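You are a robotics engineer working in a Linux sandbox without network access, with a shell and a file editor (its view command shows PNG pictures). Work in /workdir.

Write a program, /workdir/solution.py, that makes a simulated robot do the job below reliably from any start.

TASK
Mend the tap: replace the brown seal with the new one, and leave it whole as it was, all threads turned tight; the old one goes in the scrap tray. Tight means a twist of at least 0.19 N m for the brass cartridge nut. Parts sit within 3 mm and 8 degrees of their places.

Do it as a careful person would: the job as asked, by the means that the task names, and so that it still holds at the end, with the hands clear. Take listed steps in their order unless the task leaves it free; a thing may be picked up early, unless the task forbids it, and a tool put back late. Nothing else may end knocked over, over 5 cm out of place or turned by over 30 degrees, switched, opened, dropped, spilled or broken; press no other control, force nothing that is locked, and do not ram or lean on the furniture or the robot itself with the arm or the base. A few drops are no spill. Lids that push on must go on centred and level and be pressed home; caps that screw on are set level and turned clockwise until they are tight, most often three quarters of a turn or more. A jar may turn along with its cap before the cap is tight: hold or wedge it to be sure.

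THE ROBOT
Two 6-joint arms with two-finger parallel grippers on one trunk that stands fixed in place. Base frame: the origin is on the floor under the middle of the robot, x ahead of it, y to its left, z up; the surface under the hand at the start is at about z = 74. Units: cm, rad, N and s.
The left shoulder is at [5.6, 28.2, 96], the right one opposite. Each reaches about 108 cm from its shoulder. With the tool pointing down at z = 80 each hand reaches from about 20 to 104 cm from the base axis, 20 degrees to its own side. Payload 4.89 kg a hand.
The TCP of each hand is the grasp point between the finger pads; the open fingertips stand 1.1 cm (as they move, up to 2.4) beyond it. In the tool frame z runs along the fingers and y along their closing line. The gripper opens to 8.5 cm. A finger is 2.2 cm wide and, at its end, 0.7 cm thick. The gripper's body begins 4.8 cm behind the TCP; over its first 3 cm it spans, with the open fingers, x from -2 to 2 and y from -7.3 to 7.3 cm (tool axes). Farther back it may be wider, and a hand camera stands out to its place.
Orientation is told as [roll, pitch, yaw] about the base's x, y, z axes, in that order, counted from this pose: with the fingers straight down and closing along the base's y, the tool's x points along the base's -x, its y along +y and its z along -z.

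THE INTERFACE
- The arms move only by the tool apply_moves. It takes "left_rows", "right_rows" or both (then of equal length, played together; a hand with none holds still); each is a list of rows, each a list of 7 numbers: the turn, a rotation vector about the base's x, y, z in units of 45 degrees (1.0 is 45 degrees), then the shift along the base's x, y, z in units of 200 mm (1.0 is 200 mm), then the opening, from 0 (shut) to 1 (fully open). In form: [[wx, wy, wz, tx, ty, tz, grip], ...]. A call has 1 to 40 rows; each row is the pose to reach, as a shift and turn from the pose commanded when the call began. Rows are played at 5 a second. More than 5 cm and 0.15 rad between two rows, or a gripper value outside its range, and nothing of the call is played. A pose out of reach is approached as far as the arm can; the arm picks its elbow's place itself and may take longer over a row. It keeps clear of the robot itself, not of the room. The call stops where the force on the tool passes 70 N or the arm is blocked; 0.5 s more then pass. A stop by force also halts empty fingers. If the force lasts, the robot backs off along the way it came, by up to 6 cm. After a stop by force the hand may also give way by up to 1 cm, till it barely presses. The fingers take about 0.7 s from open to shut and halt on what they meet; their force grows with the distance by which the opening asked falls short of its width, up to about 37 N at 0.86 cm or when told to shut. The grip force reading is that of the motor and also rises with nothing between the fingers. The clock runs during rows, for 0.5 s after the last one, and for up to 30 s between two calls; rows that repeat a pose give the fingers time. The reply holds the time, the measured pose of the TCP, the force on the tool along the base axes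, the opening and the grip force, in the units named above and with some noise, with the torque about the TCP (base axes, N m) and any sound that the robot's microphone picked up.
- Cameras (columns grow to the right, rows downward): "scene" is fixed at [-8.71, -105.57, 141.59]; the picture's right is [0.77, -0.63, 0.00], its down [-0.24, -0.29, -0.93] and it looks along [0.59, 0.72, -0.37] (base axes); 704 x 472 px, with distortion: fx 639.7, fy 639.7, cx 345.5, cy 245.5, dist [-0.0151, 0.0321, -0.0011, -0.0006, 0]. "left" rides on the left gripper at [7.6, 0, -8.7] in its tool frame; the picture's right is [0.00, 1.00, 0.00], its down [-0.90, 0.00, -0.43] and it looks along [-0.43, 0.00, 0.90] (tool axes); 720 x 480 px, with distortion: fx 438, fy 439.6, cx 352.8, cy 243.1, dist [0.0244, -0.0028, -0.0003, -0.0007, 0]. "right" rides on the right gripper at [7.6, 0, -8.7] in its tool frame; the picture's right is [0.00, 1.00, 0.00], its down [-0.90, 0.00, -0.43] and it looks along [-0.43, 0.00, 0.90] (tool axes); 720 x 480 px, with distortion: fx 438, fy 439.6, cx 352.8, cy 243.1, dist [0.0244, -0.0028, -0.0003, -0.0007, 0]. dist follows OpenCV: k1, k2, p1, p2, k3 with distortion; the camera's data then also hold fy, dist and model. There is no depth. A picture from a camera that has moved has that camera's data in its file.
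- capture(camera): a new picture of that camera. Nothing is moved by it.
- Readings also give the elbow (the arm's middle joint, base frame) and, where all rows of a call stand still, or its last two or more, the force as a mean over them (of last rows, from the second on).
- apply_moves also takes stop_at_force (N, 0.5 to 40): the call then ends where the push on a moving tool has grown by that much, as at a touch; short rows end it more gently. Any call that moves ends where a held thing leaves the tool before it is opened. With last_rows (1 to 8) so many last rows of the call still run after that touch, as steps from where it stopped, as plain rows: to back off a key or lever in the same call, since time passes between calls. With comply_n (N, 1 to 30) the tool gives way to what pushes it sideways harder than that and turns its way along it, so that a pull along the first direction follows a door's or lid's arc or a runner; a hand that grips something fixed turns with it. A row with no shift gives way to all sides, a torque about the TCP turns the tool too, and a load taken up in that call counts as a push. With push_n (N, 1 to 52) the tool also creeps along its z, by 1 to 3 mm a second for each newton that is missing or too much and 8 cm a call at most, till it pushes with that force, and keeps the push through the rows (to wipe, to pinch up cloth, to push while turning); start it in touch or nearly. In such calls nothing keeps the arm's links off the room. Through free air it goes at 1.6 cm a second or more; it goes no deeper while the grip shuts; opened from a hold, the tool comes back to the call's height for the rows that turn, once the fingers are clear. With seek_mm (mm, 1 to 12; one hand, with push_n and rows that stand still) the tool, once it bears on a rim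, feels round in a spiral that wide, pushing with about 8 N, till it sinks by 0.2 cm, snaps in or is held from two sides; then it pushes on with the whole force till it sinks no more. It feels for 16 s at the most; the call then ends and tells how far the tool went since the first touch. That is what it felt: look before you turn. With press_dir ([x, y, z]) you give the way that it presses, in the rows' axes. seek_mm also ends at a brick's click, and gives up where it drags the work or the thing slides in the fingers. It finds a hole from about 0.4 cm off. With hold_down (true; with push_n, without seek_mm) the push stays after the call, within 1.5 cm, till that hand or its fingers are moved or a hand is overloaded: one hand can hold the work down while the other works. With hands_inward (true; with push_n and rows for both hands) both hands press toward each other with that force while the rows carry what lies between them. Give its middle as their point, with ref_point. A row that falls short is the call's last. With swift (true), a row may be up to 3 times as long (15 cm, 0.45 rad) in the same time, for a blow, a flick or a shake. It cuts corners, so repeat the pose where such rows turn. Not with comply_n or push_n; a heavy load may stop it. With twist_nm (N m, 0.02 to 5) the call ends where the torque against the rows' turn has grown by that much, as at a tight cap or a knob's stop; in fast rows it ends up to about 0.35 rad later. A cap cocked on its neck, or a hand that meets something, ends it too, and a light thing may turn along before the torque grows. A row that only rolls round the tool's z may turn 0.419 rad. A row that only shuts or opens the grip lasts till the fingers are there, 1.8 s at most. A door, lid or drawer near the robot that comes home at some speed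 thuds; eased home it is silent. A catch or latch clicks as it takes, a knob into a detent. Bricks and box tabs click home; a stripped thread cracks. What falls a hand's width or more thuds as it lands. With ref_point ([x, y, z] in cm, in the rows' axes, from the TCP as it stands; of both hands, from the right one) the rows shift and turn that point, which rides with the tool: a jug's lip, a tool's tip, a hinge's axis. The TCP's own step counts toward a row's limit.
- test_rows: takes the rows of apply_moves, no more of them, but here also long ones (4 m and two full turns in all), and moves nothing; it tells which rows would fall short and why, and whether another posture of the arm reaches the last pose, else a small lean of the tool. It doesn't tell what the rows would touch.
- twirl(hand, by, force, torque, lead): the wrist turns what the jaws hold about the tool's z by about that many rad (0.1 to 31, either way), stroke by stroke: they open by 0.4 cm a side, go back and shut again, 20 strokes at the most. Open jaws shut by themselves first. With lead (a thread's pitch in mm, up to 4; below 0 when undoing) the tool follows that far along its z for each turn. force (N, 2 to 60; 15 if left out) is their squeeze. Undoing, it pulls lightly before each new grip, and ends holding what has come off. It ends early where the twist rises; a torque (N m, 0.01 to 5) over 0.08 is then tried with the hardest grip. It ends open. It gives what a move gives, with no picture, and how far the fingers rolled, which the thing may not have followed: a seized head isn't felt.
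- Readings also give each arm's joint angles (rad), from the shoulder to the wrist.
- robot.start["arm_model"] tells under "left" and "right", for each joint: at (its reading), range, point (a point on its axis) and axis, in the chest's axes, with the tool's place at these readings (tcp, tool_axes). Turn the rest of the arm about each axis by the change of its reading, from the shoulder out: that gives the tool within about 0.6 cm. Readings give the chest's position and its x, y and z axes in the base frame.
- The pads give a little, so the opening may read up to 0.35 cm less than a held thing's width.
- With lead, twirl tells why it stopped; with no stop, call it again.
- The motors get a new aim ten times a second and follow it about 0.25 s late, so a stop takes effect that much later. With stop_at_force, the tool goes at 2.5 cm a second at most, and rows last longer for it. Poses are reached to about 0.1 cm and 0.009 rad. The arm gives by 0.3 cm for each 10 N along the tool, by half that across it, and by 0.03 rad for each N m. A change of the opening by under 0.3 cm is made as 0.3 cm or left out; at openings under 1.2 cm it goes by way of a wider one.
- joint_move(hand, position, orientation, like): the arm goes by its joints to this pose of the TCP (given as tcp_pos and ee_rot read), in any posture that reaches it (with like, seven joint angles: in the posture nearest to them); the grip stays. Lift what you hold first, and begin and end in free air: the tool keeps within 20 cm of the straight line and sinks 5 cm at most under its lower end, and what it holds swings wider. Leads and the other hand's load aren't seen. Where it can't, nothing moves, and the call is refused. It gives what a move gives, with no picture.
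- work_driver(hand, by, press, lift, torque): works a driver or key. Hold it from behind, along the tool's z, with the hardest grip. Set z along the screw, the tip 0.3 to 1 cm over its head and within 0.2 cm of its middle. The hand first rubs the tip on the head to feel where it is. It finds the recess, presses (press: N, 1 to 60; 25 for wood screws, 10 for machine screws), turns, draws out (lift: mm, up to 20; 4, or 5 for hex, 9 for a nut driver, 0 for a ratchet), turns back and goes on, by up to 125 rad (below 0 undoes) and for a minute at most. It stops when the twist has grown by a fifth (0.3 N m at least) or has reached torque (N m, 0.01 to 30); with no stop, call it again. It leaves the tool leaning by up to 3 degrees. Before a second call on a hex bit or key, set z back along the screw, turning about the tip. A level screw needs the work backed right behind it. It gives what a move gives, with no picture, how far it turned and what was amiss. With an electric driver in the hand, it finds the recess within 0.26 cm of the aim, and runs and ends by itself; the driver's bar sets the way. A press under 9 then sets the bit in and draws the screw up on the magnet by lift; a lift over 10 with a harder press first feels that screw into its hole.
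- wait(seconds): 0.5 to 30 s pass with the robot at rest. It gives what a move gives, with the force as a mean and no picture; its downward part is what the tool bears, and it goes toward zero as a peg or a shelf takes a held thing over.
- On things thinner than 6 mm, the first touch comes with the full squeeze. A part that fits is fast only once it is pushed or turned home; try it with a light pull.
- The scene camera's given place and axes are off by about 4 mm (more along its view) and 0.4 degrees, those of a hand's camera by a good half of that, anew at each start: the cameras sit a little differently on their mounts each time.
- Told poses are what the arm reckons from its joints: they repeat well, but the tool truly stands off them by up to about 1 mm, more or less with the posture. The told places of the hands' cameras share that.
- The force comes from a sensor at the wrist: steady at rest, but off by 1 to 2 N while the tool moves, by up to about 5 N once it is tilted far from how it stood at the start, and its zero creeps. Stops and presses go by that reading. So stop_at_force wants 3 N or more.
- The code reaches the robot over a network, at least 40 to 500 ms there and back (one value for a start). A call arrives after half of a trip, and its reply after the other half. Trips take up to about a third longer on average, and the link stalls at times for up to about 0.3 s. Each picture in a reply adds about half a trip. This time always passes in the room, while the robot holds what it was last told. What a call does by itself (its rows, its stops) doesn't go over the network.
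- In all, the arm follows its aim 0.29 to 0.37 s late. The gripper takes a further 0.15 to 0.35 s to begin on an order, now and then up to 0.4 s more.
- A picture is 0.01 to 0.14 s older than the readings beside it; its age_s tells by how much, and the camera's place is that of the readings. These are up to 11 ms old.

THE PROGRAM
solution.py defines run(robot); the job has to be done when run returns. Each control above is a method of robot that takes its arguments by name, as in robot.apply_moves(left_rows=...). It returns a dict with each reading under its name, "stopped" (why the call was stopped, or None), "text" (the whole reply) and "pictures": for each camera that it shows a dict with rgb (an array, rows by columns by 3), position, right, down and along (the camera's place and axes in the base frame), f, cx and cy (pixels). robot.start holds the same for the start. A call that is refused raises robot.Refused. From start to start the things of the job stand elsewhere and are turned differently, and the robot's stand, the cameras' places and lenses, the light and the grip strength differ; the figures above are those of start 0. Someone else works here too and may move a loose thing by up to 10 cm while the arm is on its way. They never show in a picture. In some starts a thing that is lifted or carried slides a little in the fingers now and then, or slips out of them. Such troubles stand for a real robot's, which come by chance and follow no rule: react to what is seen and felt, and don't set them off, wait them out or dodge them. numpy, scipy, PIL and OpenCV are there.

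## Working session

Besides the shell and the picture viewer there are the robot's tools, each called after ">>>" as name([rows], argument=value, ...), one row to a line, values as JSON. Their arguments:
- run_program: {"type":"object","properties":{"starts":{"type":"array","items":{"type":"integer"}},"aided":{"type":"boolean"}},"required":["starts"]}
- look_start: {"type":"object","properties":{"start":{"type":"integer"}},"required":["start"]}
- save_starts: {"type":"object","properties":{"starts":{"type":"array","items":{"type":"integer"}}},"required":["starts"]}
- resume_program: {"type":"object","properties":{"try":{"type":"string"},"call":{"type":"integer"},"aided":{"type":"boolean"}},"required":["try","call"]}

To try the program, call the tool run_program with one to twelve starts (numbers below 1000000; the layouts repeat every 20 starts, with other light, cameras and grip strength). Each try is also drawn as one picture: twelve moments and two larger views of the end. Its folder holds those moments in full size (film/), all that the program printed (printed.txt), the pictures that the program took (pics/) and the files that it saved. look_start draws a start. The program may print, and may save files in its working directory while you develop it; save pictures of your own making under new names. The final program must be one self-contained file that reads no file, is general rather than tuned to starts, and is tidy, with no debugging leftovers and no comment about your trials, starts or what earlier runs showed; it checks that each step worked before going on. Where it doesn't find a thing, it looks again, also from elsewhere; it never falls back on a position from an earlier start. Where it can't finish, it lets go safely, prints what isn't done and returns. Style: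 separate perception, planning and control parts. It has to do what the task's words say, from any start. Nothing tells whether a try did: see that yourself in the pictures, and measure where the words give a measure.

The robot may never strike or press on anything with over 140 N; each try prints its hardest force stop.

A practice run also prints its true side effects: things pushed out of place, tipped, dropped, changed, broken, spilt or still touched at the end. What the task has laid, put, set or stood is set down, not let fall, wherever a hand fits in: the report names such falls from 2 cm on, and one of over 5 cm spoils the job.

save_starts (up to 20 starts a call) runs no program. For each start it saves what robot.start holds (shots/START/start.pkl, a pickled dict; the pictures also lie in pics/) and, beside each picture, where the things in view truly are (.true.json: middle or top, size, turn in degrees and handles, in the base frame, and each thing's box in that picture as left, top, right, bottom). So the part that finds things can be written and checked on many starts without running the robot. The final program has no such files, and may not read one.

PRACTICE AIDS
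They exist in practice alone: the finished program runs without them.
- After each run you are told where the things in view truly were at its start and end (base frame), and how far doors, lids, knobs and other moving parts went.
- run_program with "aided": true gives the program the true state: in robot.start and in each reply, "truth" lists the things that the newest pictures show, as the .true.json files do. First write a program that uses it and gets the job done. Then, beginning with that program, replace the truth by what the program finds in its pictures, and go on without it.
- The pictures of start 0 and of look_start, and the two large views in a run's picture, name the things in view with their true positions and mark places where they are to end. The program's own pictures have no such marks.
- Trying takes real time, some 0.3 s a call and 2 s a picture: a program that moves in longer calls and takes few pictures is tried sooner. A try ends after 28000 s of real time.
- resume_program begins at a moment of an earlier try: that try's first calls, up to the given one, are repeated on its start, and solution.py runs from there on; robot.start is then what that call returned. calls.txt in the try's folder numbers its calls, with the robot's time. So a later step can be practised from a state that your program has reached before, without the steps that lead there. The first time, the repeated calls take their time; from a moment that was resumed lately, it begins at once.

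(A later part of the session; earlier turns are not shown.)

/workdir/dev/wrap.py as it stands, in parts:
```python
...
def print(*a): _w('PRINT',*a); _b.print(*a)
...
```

>>> run_program(starts=[6004,6107,6209,6311,6412,6515,6616,6718,6819,6900,7005,7108])

```text
start 6004: the program ran to its end; ended at 750 s after 327 calls; force stops 0; side effects: none; picture: runs/071_start6004/film.png
truly, at the start (base frame, cm): new seal middle [72.3, -26.9, 75.7], turned -111.0 degrees; chrome spout middle [65.0, -2.4, 81.0], turned -140.0 degrees; white bearing ring middle [68.0, -5.9, 83.2], turned -90.0 degrees; chrome dome middle [68.0, -6.0, 85.4], turned -90.0 degrees; tap lever middle [64.7, -6.0, 88.7], turned -90.0 degrees; brown seal middle [68.0, -6.0, 79.0], turned -90.0 degrees; scrap tray top [71.0, 24.0, 74.4], turned -90.0 degrees; seal rest middle [72.3, -26.9, 74.7], turned -111.0 degrees; scrap tray middle [71.0, 24.0, 75.2], turned -90.0 degrees
truly, at the end (base frame, cm): new seal middle [68.0, -6.1, 79.0], turned -91.0 degrees; chrome spout middle [65.1, -2.4, 81.0], turned -142.0 degrees; white bearing ring middle [68.0, -6.0, 83.2], turned -92.0 degrees; chrome dome middle [68.0, -6.0, 85.3], turned -90.0 degrees; tap lever middle [64.7, -5.9, 88.7], turned -91.0 degrees; brown seal middle [71.2, 22.7, 74.7], turned -90.0 degrees; scrap tray top [71.0, 24.0, 74.4], turned -90.0 degrees; flow meter middle [61.2, 57.5, 79.3], turned -90.0 degrees; flow meter middle [61.2, 50.9, 79.3], turned -90.0 degrees; flow meter middle [61.2, 64.1, 79.3], turned -90.0 degrees; seal rest middle [72.3, -26.8, 74.7], turned -111.0 degrees; brass air vent middle [67.6, 57.5, 79.1], turned -90.0 degrees; brass air vent middle [67.6, 50.9, 79.1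], turned -90.0 degrees; flow meter middle [67.6, 64.1, 79.3], turned -90.0 degrees
The nut holds a twist of 0.72 N m after 4.3 turns.
The tap is mended and the old seal lies in the scrap tray.

start 6107: the program ran to its end; ended at 767 s after 346 calls; force stops 0; side effects: none; picture: runs/071_start6107/film.png
truly, at the start (base frame, cm): new seal middle [61.0, -12.2, 75.7], turned -58.0 degrees; chrome spout middle [65.0, 12.6, 81.0], turned -140.0 degrees; white bearing ring middle [68.0, 9.0, 83.2], turned -90.0 degrees; chrome dome middle [68.0, 9.0, 85.4], turned -90.0 degrees; tap lever middle [64.7, 9.0, 88.7], turned -90.0 degrees; brown seal middle [68.0, 9.0, 79.0], turned -90.0 degrees; scrap tray top [71.0, 39.0, 74.4], turned -90.0 degrees; seal rest middle [61.0, -12.2, 74.7], turned -58.0 degrees; scrap tray middle [71.0, 39.0, 75.2], turned -90.0 degrees
truly, at the end (base frame, cm): new seal middle [68.0, 9.0, 79.0], turned -91.0 degrees; chrome spout middle [65.1, 12.6, 81.0], turned -140.0 degrees; chrome dome middle [68.0, 9.1, 85.3], turned -89.0 degrees; tap lever middle [64.7, 9.1, 88.7], turned -91.0 degrees; brown seal middle [71.0, 38.1, 74.7], turned -92.0 degrees; scrap tray top [71.0, 39.0, 74.4], turned -90.0 degrees; tap leaflet middle [92.1, -9.8, 87.3], turned -100.0 degrees; flow meter middle [61.2, 65.9, 79.3], turned -90.0 degrees; seal rest middle [61.0, -12.1, 74.7], turned -58.0 degrees; flow meter middle [61.2, 72.5, 79.3], turned -90.0 degrees; brass air vent middle [67.6, 65.9, 79.1], turned -90.0 degrees
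The nut holds a twist of 0.60 N m after 4.3 turns.
The tap is mended and the old seal lies in the scrap tray.

start 6209: the program ran to its end; ended at 769 s after 327 calls; force stops 0; side effects: none; picture: runs/071_start6209/film.png
truly, at the start (base frame, cm): new seal middle [66.4, -29.7, 75.7], turned -87.0 degrees; chrome spout middle [60.0, 2.6, 81.0], turned -140.0 degrees; white bearing ring middle [63.0, -1.0, 83.2], turned -90.0 degrees; chrome dome middle [63.0, -1.0, 85.4], turned -90.0 degrees; tap lever middle [59.7, -1.0, 88.7], turned -90.0 degrees; brown seal middle [63.0, -1.0, 79.0], turned -90.0 degrees; scrap tray top [66.0, 29.0, 74.4], turned -90.0 degrees; scrap tray middle [66.0, 29.0, 75.2], turned -90.0 degrees
truly, at the end (base frame, cm): new seal middle [63.0, -1.0, 79.0], turned -94.0 degrees; chrome spout middle [60.1, 2.6, 81.0], turned -142.0 degrees; white bearing ring middle [63.0, -1.0, 83.2], turned -92.0 degrees; chrome dome middle [63.0, -1.0, 85.3], turned -90.0 degrees; tap lever middle [59.7, -0.9, 88.7], turned -91.0 degrees; brown seal middle [66.4, 28.4, 74.7], turned -90.0 degrees; scrap tray top [66.0, 29.0, 74.4], turned -90.0 degrees; flow meter middle [56.2, 55.9, 79.3], turned -90.0 degrees; flow meter middle [56.2, 62.5, 79.3], turned -90.0 degrees; flow meter middle [56.2, 69.1, 79.3], turned -90.0 degrees; brass air vent middle [62.6, 55.9, 79.1], turned -90.0 degrees; brass air vent middle [62.6, 62.5, 79.1], turned -90.0 degrees; tap leaflet middle [82.7, -25.7, 87.3], turned -93.0 degrees; flow meter middle [62.6, 69.1, 79.3], turned -90.0 degrees; parts block middle [62.5, 62.5, 75.3], turned -90.0 degrees; dial thermometer middle [69.2, 58.5, 77.8], turned -90.0 degrees
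The nut holds a twist of 0.56 N m after 4.3 turns.
The tap is mended and the old seal lies in the scrap tray.

start 6311: the program ran to its end; ended at 680 s after 323 calls; force stops 0; side effects: none; picture: runs/071_start6311/film.png
truly, at the start (base frame, cm): new seal middle [57.6, -28.2, 75.7], turned -73.0 degrees; chrome spout middle [60.0, 2.6, 81.0], turned -140.0 degrees; white bearing ring middle [63.0, -1.0, 83.2], turned -90.0 degrees; chrome dome middle [63.0, -1.0, 85.4], turned -90.0 degrees; tap lever middle [59.7, -1.0, 88.7], turned -90.0 degrees; brown seal middle [63.0, -1.0, 79.0], turned -90.0 degrees; scrap tray top [66.0, 29.0, 74.4], turned -90.0 degrees; scrap tray middle [66.0, 29.0, 75.2], turned -90.0 degrees; seal rest middle [57.6, -28.2, 74.7], turned -73.0 degrees; brass air vent middle [62.6, 55.9, 79.1], turned -90.0 degrees; flow meter middle [56.2, 55.9, 79.3], turned -90.0 degrees
truly, at the end (base frame, cm): new seal middle [63.0, -1.0, 79.0], turned -91.0 degrees; chrome spout middle [60.1, 2.6, 81.0], turned -142.0 degrees; chrome dome middle [63.0, -1.1, 85.3], turned -90.0 degrees; tap lever middle [59.7, -1.0, 88.7], turned -89.0 degrees; brown seal middle [66.2, 28.0, 74.7], turned -89.0 degrees; scrap tray top [66.0, 29.0, 74.4], turned -90.0 degrees; flow meter middle [56.2, 55.9, 79.3], turned -90.0 degrees; flow meter middle [56.2, 62.5, 79.3], turned -90.0 degrees; tap leaflet middle [86.4, -17.7, 87.3], turned -92.0 degrees; flow meter middle [56.2, 69.1, 79.3], turned -90.0 degrees; brass air vent middle [62.6, 55.9, 79.1], turned -90.0 degrees; brass air vent middle [62.6, 62.5, 79.1], turned -90.0 degrees; flow meter middle [62.6, 69.1, 79.3], turned -90.0 degrees; parts block middle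 [62.5, 62.5, 75.3], turned -90.0 degrees; dial thermometer middle [69.2, 58.5, 77.8], turned -90.0 degrees; seal rest middle [57.6, -28.1, 74.7], turned -73.0 degrees
The nut holds a twist of 0.54 N m after 4.3 turns.
The tap is mended and the old seal lies in the scrap tray.

start 6412: the program ran to its end; ended at 753 s after 339 calls; force stops 0; side effects: none; picture: runs/071_start6412/film.png
truly, at the start (base frame, cm): new seal middle [76.2, -34.0, 75.7], turned -121.0 degrees; chrome spout middle [70.0, -2.4, 81.0], turned -140.0 degrees; white bearing ring middle [73.0, -6.0, 83.2], turned -90.0 degrees; chrome dome middle [73.0, -6.0, 85.4], turned -90.0 degrees; tap lever middle [69.7, -6.0, 88.7], turned -90.0 degrees; brown seal middle [73.0, -6.0, 79.0], turned -90.0 degrees; scrap tray top [76.0, 24.0, 74.4], turned -90.0 degrees
truly, at the end (base frame, cm): new seal middle [73.1, -6.0, 79.0], turned -91.0 degrees; chrome spout middle [70.1, -2.4, 81.0], turned -140.0 degrees; white bearing ring middle [73.0, -6.0, 83.2], turned -90.0 degrees; chrome dome middle [73.0, -6.0, 85.3], turned -90.0 degrees; tap lever middle [69.7, -6.0, 88.7], turned -90.0 degrees; brown seal middle [75.9, 23.0, 74.7], turned -90.0 degrees; scrap tray top [76.0, 24.0, 74.4], turned -90.0 degrees; flow meter middle [66.2, 57.5, 79.3], turned -90.0 degrees; flow meter middle [66.2, 50.9, 79.3], turned -90.0 degrees; flow meter middle [66.2, 64.1, 79.3], turned -90.0 degrees; seal rest middle [76.3, -34.0, 74.7], turned -121.0 degrees
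The nut holds a twist of 0.39 N m after 4.3 turns.
The tap is mended and the old seal lies in the scrap tray.

start 6515: the program ran to its end; ended at 722 s after 346 calls; force stops 0; side effects: none; picture: runs/071_start6515/film.png
truly, at the start (base frame, cm): new seal middle [60.5, -25.1, 75.7], turned -90.0 degrees; chrome spout middle [70.0, -2.4, 81.0], turned -140.0 degrees; white bearing ring middle [73.0, -6.0, 83.2], turned -90.0 degrees; chrome dome middle [73.0, -6.0, 85.4], turned -90.0 degrees; tap lever middle [69.7, -6.0, 88.7], turned -90.0 degrees; brown seal middle [73.0, -6.0, 79.0], turned -90.0 degrees; scrap tray top [76.0, 24.0, 74.4], turned -90.0 degrees; seal rest middle [60.5, -25.1, 74.7], turned -90.0 degrees
truly, at the end (base frame, cm): new seal middle [73.0, -6.1, 79.0], turned -92.0 degrees; chrome spout middle [70.1, -2.4, 81.0], turned -142.0 degrees; chrome dome middle [72.9, -6.0, 85.3], turned -83.0 degrees; tap lever middle [69.7, -6.0, 88.7], turned -90.0 degrees; brown seal middle [76.1, 23.0, 74.7], turned -89.0 degrees; scrap tray top [76.0, 24.0, 74.4], turned -90.0 degrees; tap leaflet middle [100.9, -19.9, 87.3], turned -88.0 degrees; seal rest middle [60.5, -25.1, 74.7], turned -90.0 degrees; flow meter middle [66.2, 57.5, 79.3], turned -90.0 degrees; flow meter middle [66.2, 50.9, 79.3], turned -90.0 degrees; flow meter middle [66.2, 64.1, 79.3], turned -90.0 degrees
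Trying again to take off the dome: it slipped out of the fingers.
The nut holds a twist of 0.63 N m after 4.3 turns.
The tap is mended and the old seal lies in the scrap tray.

start 6616: the program ran to its end; ended at 686 s after 323 calls; force stops 0; side effects: none; picture: runs/071_start6616/film.png
truly, at the start (base frame, cm): new seal middle [64.3, -33.6, 75.7], turned -113.0 degrees; chrome spout middle [60.0, -2.4, 81.0], turned -140.0 degrees; white bearing ring middle [63.0, -6.0, 83.2], turned -90.0 degrees; chrome dome middle [63.0, -6.0, 85.4], turned -90.0 degrees; tap lever middle [59.7, -6.0, 88.7], turned -90.0 degrees; brown seal middle [63.0, -6.0, 79.0], turned -90.0 degrees; scrap tray top [66.0, 24.0, 74.4], turned -90.0 degrees; seal rest middle [64.3, -33.6, 74.7], turned -113.0 degrees; scrap tray middle [66.0, 24.0, 75.2], turned -90.0 degrees; tap leaflet middle [89.9, -22.9, 87.3], turned -92.0 degrees
truly, at the end (base frame, cm): new seal middle [63.0, -6.1, 79.0], turned -90.0 degrees; chrome spout middle [60.1, -2.4, 81.0], turned -142.0 degrees; chrome dome middle [63.0, -6.0, 85.3], turned -90.0 degrees; tap lever middle [59.7, -5.9, 88.7], turned -91.0 degrees; brown seal middle [66.2, 22.9, 74.7], turned -90.0 degrees; scrap tray top [66.0, 24.0, 74.4], turned -90.0 degrees; flow meter middle [56.2, 57.5, 79.3], turned -90.0 degrees; flow meter middle [56.2, 50.9, 79.3], turned -90.0 degrees; flow meter middle [56.2, 64.1, 79.3], turned -90.0 degrees; brass air vent middle [62.6, 57.5, 79.1], turned -90.0 degrees; brass air vent middle [62.6, 50.9, 79.1], turned -90.0 degrees; flow meter middle [62.6, 64.1, 79.3], turned -90.0 degrees; tap leaflet middle [89.9, -22.9, 87.3], turned -92.0 degrees; parts block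 middle [62.5, 57.5, 75.3], turned -90.0 degrees; dial thermometer middle [69.2, 53.5, 77.8], turned -90.0 degrees; seal rest middle [64.5, -33.6, 74.7], turned -113.0 degrees
The nut holds a twist of 0.68 N m after 4.3 turns.
The tap is mended and the old seal lies in the scrap tray.

start 6718: the program ran to its end; ended at 718 s after 331 calls; force stops 0; side effects: none; picture: runs/071_start6718/film.png
truly, at the start (base frame, cm): new seal middle [71.6, -27.5, 75.7], turned -101.0 degrees; chrome spout middle [70.0, 2.6, 81.0], turned -140.0 degrees; white bearing ring middle [73.0, -1.0, 83.2], turned -90.0 degrees; chrome dome middle [73.0, -1.0, 85.4], turned -90.0 degrees; tap lever middle [69.7, -1.0, 88.7], turned -90.0 degrees; brown seal middle [73.0, -1.0, 79.0], turned -90.0 degrees; scrap tray top [76.0, 29.0, 74.4], turned -90.0 degrees; seal rest middle [71.6, -27.5, 74.7], turned -101.0 degrees; scrap tray middle [76.0, 29.0, 75.2], turned -90.0 degrees; tap leaflet middle [89.8, -21.8, 87.3], turned -93.0 degrees; flow meter middle [66.2, 55.9, 79.3], turned -90.0 degrees; brass air vent middle [72.6, 55.9, 79.1], turned -90.0 degrees
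truly, at the end (base frame, cm): new seal middle [73.0, -1.0, 79.0], turned -92.0 degrees; chrome spout middle [70.1, 2.5, 81.0], turned -141.0 degrees; white bearing ring middle [73.0, -1.0, 83.2], turned -91.0 degrees; chrome dome middle [73.0, -1.0, 85.3], turned -90.0 degrees; tap lever middle [69.7, -0.9, 88.7], turned -90.0 degrees; brown seal middle [76.0, 27.7, 74.7], turned -90.0 degrees; scrap tray top [76.0, 29.0, 74.4], turned -90.0 degrees; tap leaflet middle [89.8, -21.8, 87.3], turned -93.0 degrees; flow meter middle [66.2, 55.9, 79.3], turned -90.0 degrees; flow meter middle [66.2, 62.5, 79.3], turned -90.0 degrees; seal rest middle [71.8, -27.5, 74.7], turned -101.0 degrees
The nut holds a twist of 0.49 N m after 4.3 turns.
The tap is mended and the old seal lies in the scrap tray.

start 6819: the program ran to its end; ended at 839 s after 358 calls; force stops 0; side effects: none; picture: runs/071_start6819/film.png
truly, at the start (base frame, cm): new seal middle [65.6, -11.7, 75.7], turned -129.0 degrees; chrome spout middle [70.0, 7.6, 81.0], turned -140.0 degrees; white bearing ring middle [73.0, 4.0, 83.2], turned -90.0 degrees; chrome dome middle [73.0, 4.0, 85.4], turned -90.0 degrees; tap lever middle [69.7, 4.0, 88.7], turned -90.0 degrees; brown seal middle [73.0, 4.0, 79.0], turned -90.0 degrees; scrap tray top [76.0, 34.0, 74.4], turned -90.0 degrees; seal rest middle [65.6, -11.7, 74.7], turned -129.0 degrees
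truly, at the end (base frame, cm): new seal middle [73.0, 3.9, 79.0], turned -92.0 degrees; chrome spout middle [70.1, 7.6, 81.0], turned -142.0 degrees; white bearing ring middle [73.0, 4.0, 83.2], turned -91.0 degrees; chrome dome middle [73.0, 4.0, 85.3], turned -90.0 degrees; tap lever middle [69.7, 4.0, 88.8], turned -91.0 degrees; brown seal middle [75.9, 32.7, 74.7], turned -90.0 degrees; scrap tray top [76.0, 34.0, 74.4], turned -90.0 degrees; seal rest middle [65.6, -11.6, 74.7], turned -129.0 degrees
Trying again to put back the spout: the fingers did not find it.
The nut holds a twist of 0.63 N m after 4.3 turns.
The tap is mended and the old seal lies in the scrap tray.

start 6900: the program ran to its end; ended at 716 s after 327 calls; force stops 0; side effects: none; picture: runs/071_start6900/film.png
truly, at the start (base frame, cm): new seal middle [73.6, -24.3, 75.7], turned -114.0 degrees; chrome spout middle [65.0, 7.6, 81.0], turned -140.0 degrees; white bearing ring middle [68.0, 4.0, 83.2], turned -90.0 degrees; chrome dome middle [68.0, 4.0, 85.4], turned -90.0 degrees; tap lever middle [64.7, 4.0, 88.7], turned -90.0 degrees; brown seal middle [68.0, 4.0, 79.0], turned -90.0 degrees; scrap tray top [71.0, 34.0, 74.4], turned -90.0 degrees
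truly, at the end (base frame, cm): new seal middle [68.0, 3.9, 79.0], turned -91.0 degrees; chrome spout middle [65.1, 7.6, 81.0], turned -142.0 degrees; chrome dome middle [68.0, 4.0, 85.3], turned -90.0 degrees; tap lever middle [64.7, 4.0, 88.7], turned -90.0 degrees; brown seal middle [70.8, 32.9, 74.7], turned -89.0 degrees; scrap tray top [71.0, 34.0, 74.4], turned -90.0 degrees; flow meter middle [61.2, 60.9, 79.3], turned -90.0 degrees; flow meter middle [61.2, 67.5, 79.3], turned -90.0 degrees; brass air vent middle [67.6, 60.9, 79.1], turned -90.0 degrees; flow meter middle [61.2, 74.1, 79.3], turned -90.0 degrees; brass air vent middle [67.6, 67.5, 79.1], turned -90.0 degrees
The nut holds a twist of 0.50 N m after 4.3 turns.
The tap is mended and the old seal lies in the scrap tray.

start 7005: the program ran to its end; ended at 883 s after 421 calls; force stops 0; side effects: none; picture: runs/071_start7005/film.png
truly, at the start (base frame, cm): new seal middle [57.0, -24.3, 75.7], turned -86.0 degrees; chrome spout middle [65.0, -2.4, 81.0], turned -140.0 degrees; white bearing ring middle [68.0, -6.0, 83.2], turned -90.0 degrees; chrome dome middle [68.0, -6.0, 85.4], turned -90.0 degrees; tap lever middle [64.7, -6.0, 88.7], turned -90.0 degrees; brown seal middle [68.0, -6.0, 79.0], turned -90.0 degrees; scrap tray top [71.0, 24.0, 74.4], turned -90.0 degrees; seal rest middle [57.0, -24.3, 74.7], turned -86.0 degrees; tap leaflet middle [87.3, -31.6, 87.3], turned -101.0 degrees
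truly, at the end (base frame, cm): new seal middle [68.0, -6.0, 79.0], turned -92.0 degrees; chrome spout middle [65.1, -2.4, 81.0], turned -141.0 degrees; chrome dome middle [68.0, -6.0, 85.3], turned -90.0 degrees; tap lever middle [64.7, -5.9, 88.7], turned -91.0 degrees; brown seal middle [71.5, 22.8, 74.7], turned -89.0 degrees; scrap tray top [71.0, 24.0, 74.4], turned -90.0 degrees; flow meter middle [61.2, 57.5, 79.3], turned -90.0 degrees; flow meter middle [61.2, 50.9, 79.3], turned -90.0 degrees; flow meter middle [61.2, 64.1, 79.3], turned -90.0 degrees; seal rest middle [57.1, -24.3, 74.7], turned -87.0 degrees; tap leaflet middle [87.3, -31.6, 87.3], turned -101.0 degrees; brass air vent middle [67.6, 57.5, 79.1], turned -90.0 degrees; brass air vent middle [67.6, 50.9, 79.1], turned -90.0 degrees
Trying again to take off the nut: it slipped out of the fingers.
Trying again to put back the spout: it slipped out of the fingers.
The nut holds a twist of 0.41 N m after 4.4 turns.
The tap is mended and the old seal lies in the scrap tray.

start 7108: the program ran to its end; ended at 709 s after 331 calls; force stops 0; side effects: none; picture: runs/071_start7108/film.png
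truly, at the start (base frame, cm): new seal middle [55.7, -20.5, 75.7], turned -120.0 degrees; chrome spout middle [65.0, 12.6, 81.0], turned -140.0 degrees; white bearing ring middle [68.0, 9.0, 83.2], turned -90.0 degrees; chrome dome middle [68.0, 9.0, 85.4], turned -90.0 degrees; tap lever middle [64.7, 9.0, 88.7], turned -90.0 degrees; brown seal middle [68.0, 9.0, 79.0], turned -90.0 degrees; scrap tray top [71.0, 39.0, 74.4], turned -90.0 degrees; seal rest middle [55.7, -20.5, 74.7], turned -120.0 degrees; scrap tray middle [71.0, 39.0, 75.2], turned -90.0 degrees
truly, at the end (base frame, cm): new seal middle [68.1, 9.0, 79.0], turned -91.0 degrees; chrome spout middle [65.1, 12.6, 81.0], turned -141.0 degrees; chrome dome middle [68.0, 9.0, 85.4], turned -90.0 degrees; tap lever middle [64.7, 9.0, 88.7], turned -90.0 degrees; brown seal middle [71.0, 37.8, 74.7], turned -90.0 degrees; scrap tray top [71.0, 39.0, 74.4], turned -90.0 degrees; tap leaflet middle [94.2, -5.6, 87.3], turned -90.0 degrees; flow meter middle [61.2, 65.9, 79.3], turned -90.0 degrees; flow meter middle [61.2, 72.5, 79.3], turned -90.0 degrees; brass air vent middle [67.6, 65.9, 79.1], turned -90.0 degrees
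The nut holds a twist of 0.46 N m after 4.1 turns.
The tap is mended and the old seal lies in the scrap tray.
```

```bash
cd /workdir; ls runs/071_start7005/film | tail -5; python - <<'E'
import glob
from PIL import Image, ImageDraw
ds=sorted(glob.glob('runs/071_*'))
ims=[]
for d in ds:
    f=sorted(glob.glob(d+'/film/*'))
    f=[x for x in f if x.endswith(('png','jpg'))][-1]
    im=Image.open(f).convert('RGB'); im=im.resize((600,int(600*im.height/im.width))); ImageDraw.Draw(im).text((5,im.height-14),d[-9:]+' '+f.split('/')[-1],fill='yellow'); ims.append(im)
w,h=ims[0].size
M=Image.new('RGB',(3*w,4*h))
for i,im in enumerate(ims): M.paste(im,((i%3)*w,(i//3)*h))
M.save('pics/end071.png'); print(M.size)
E
md5sum solution.py runs/071_start7005/solution.py
```

```text
07_400s.png
08_556s.png
09_654s.png
10_766s.png
11_883s.png
(1800, 1500)
29980037bda8b1700f6317db9d348f3a  solution.py
29980037bda8b1700f6317db9d348f3a  runs/071_start7005/solution.py
```

View /workdir/pics/end071.png

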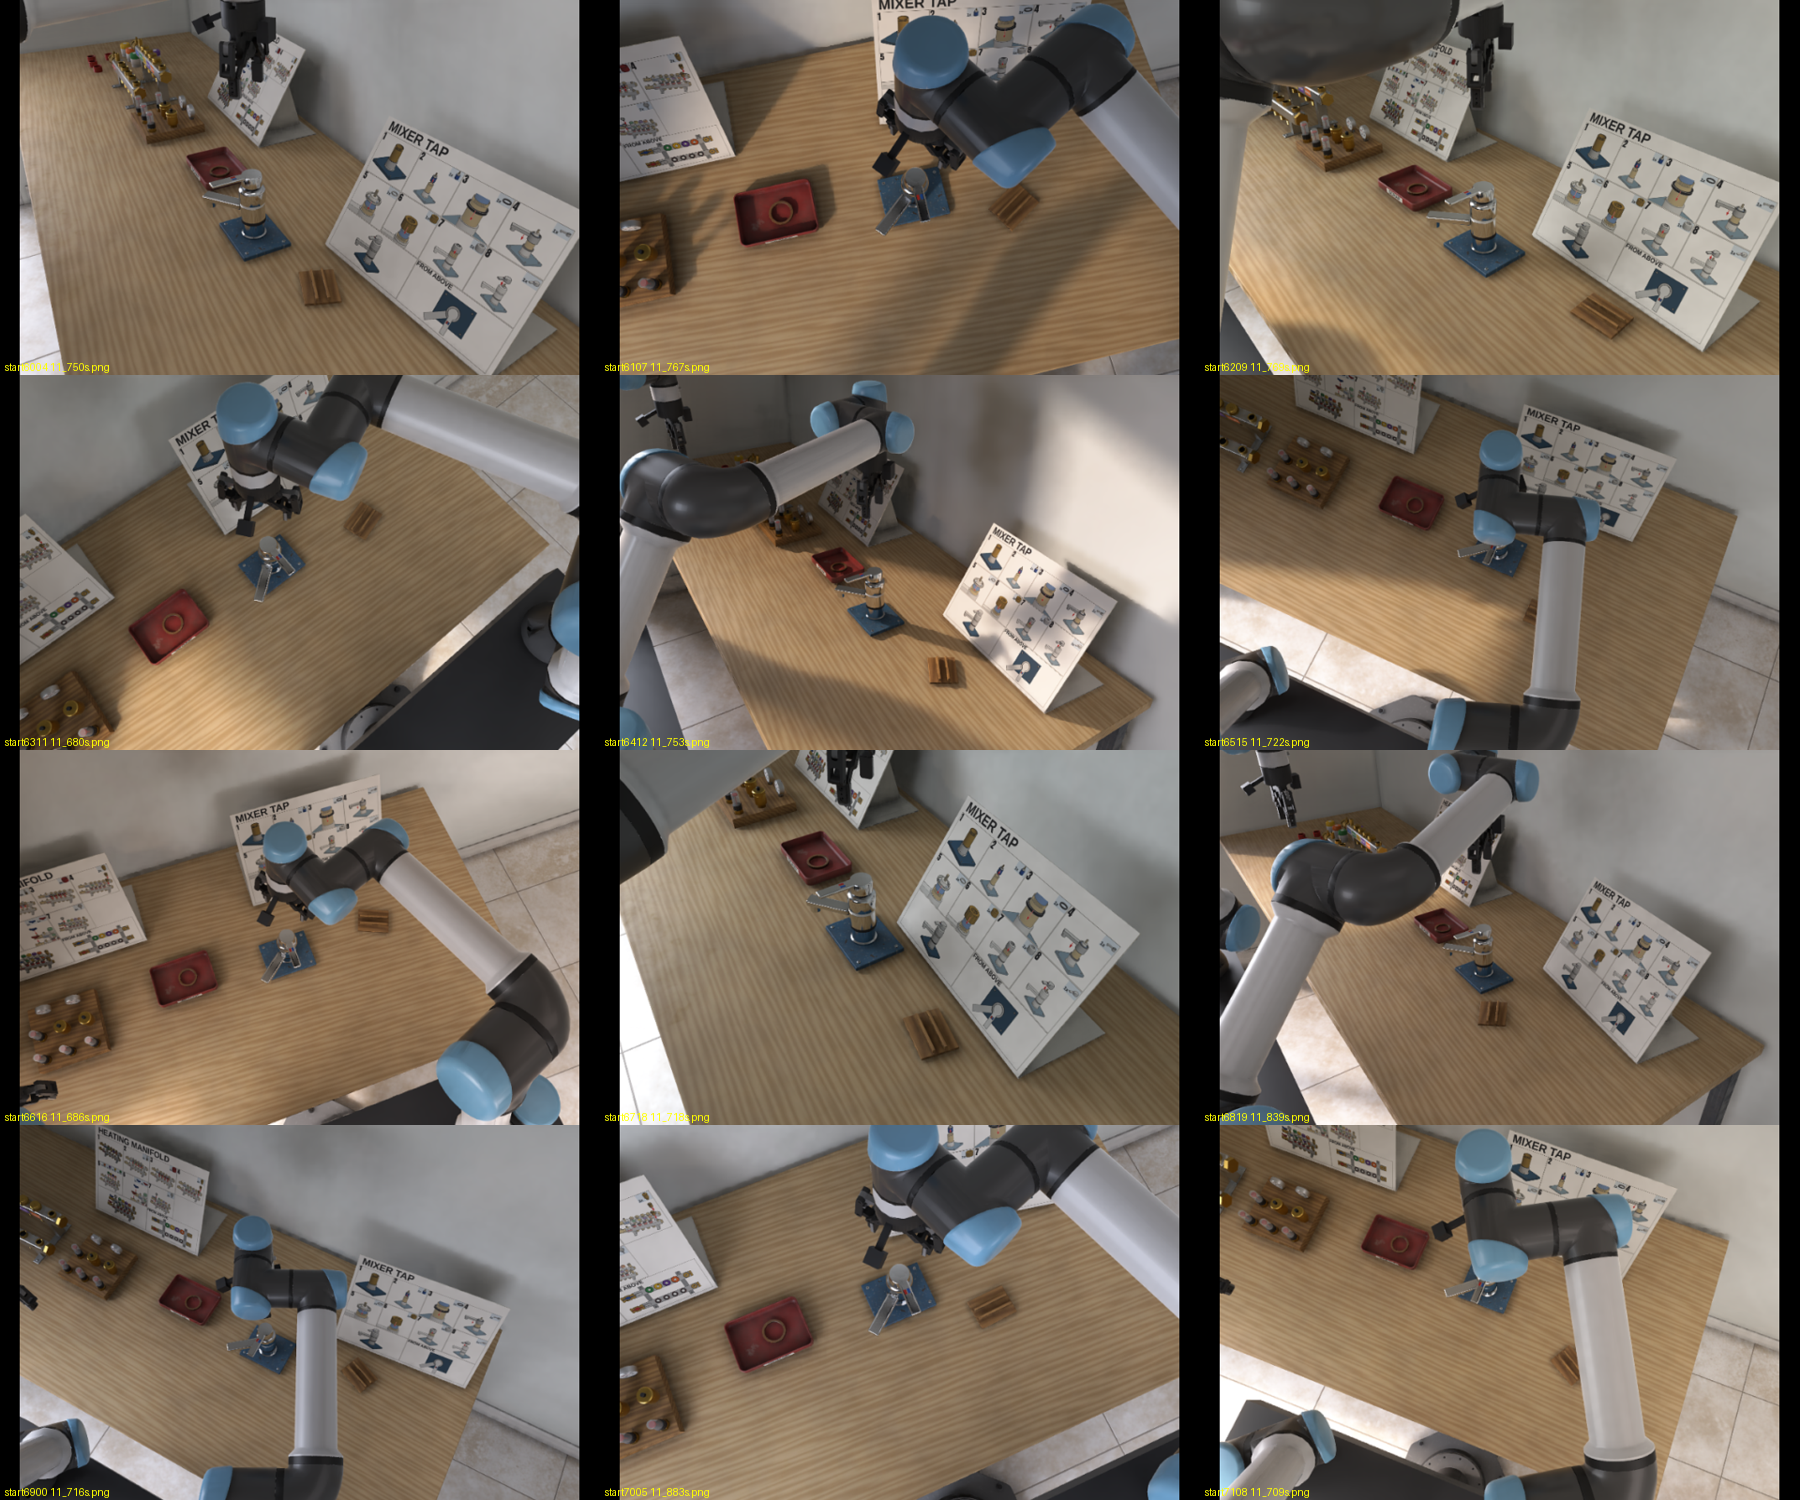

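View /workdir/runs/071_start7005/film.png

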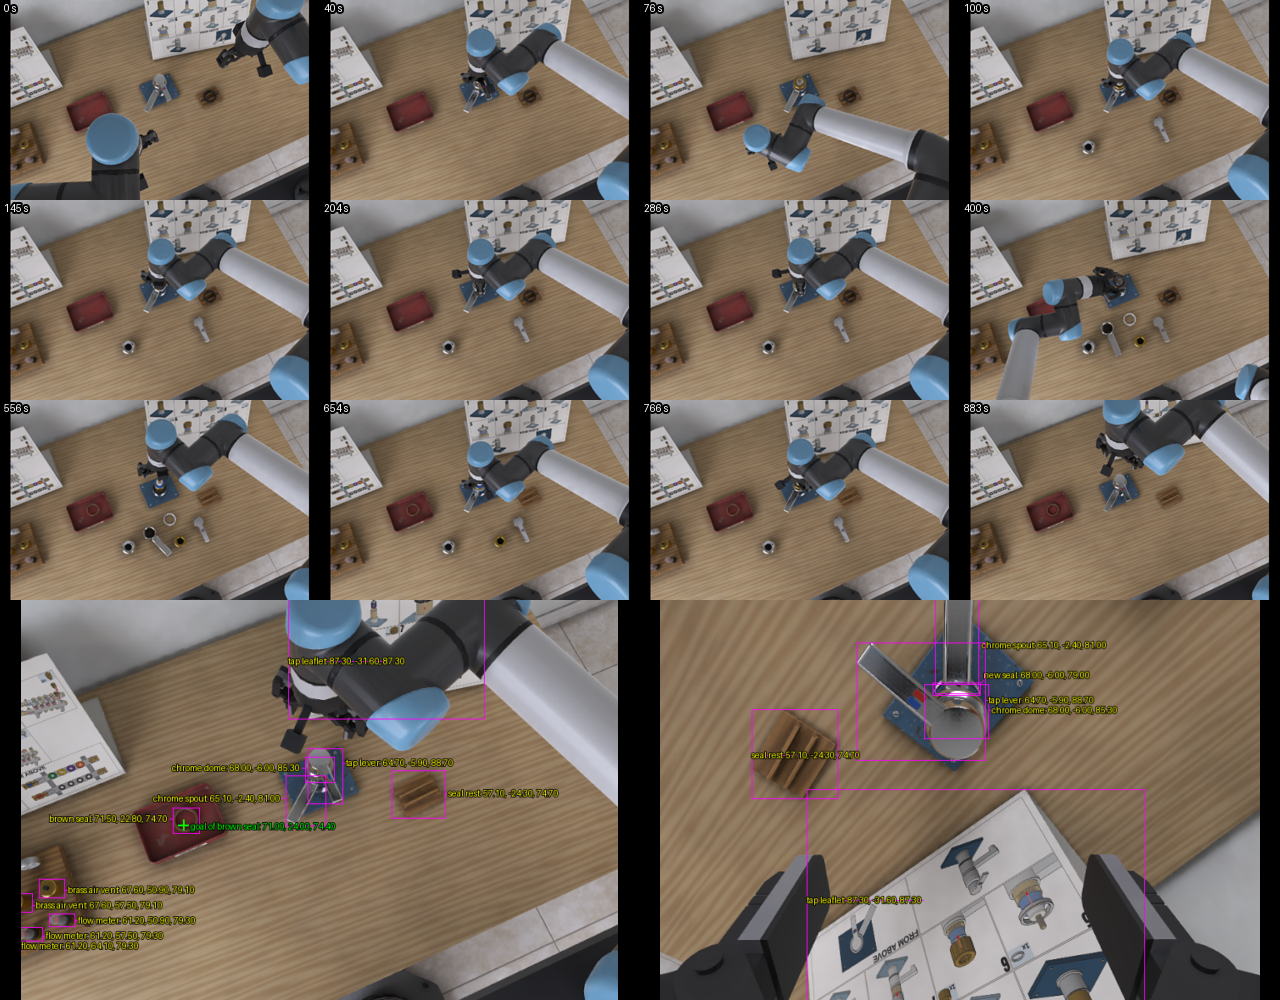

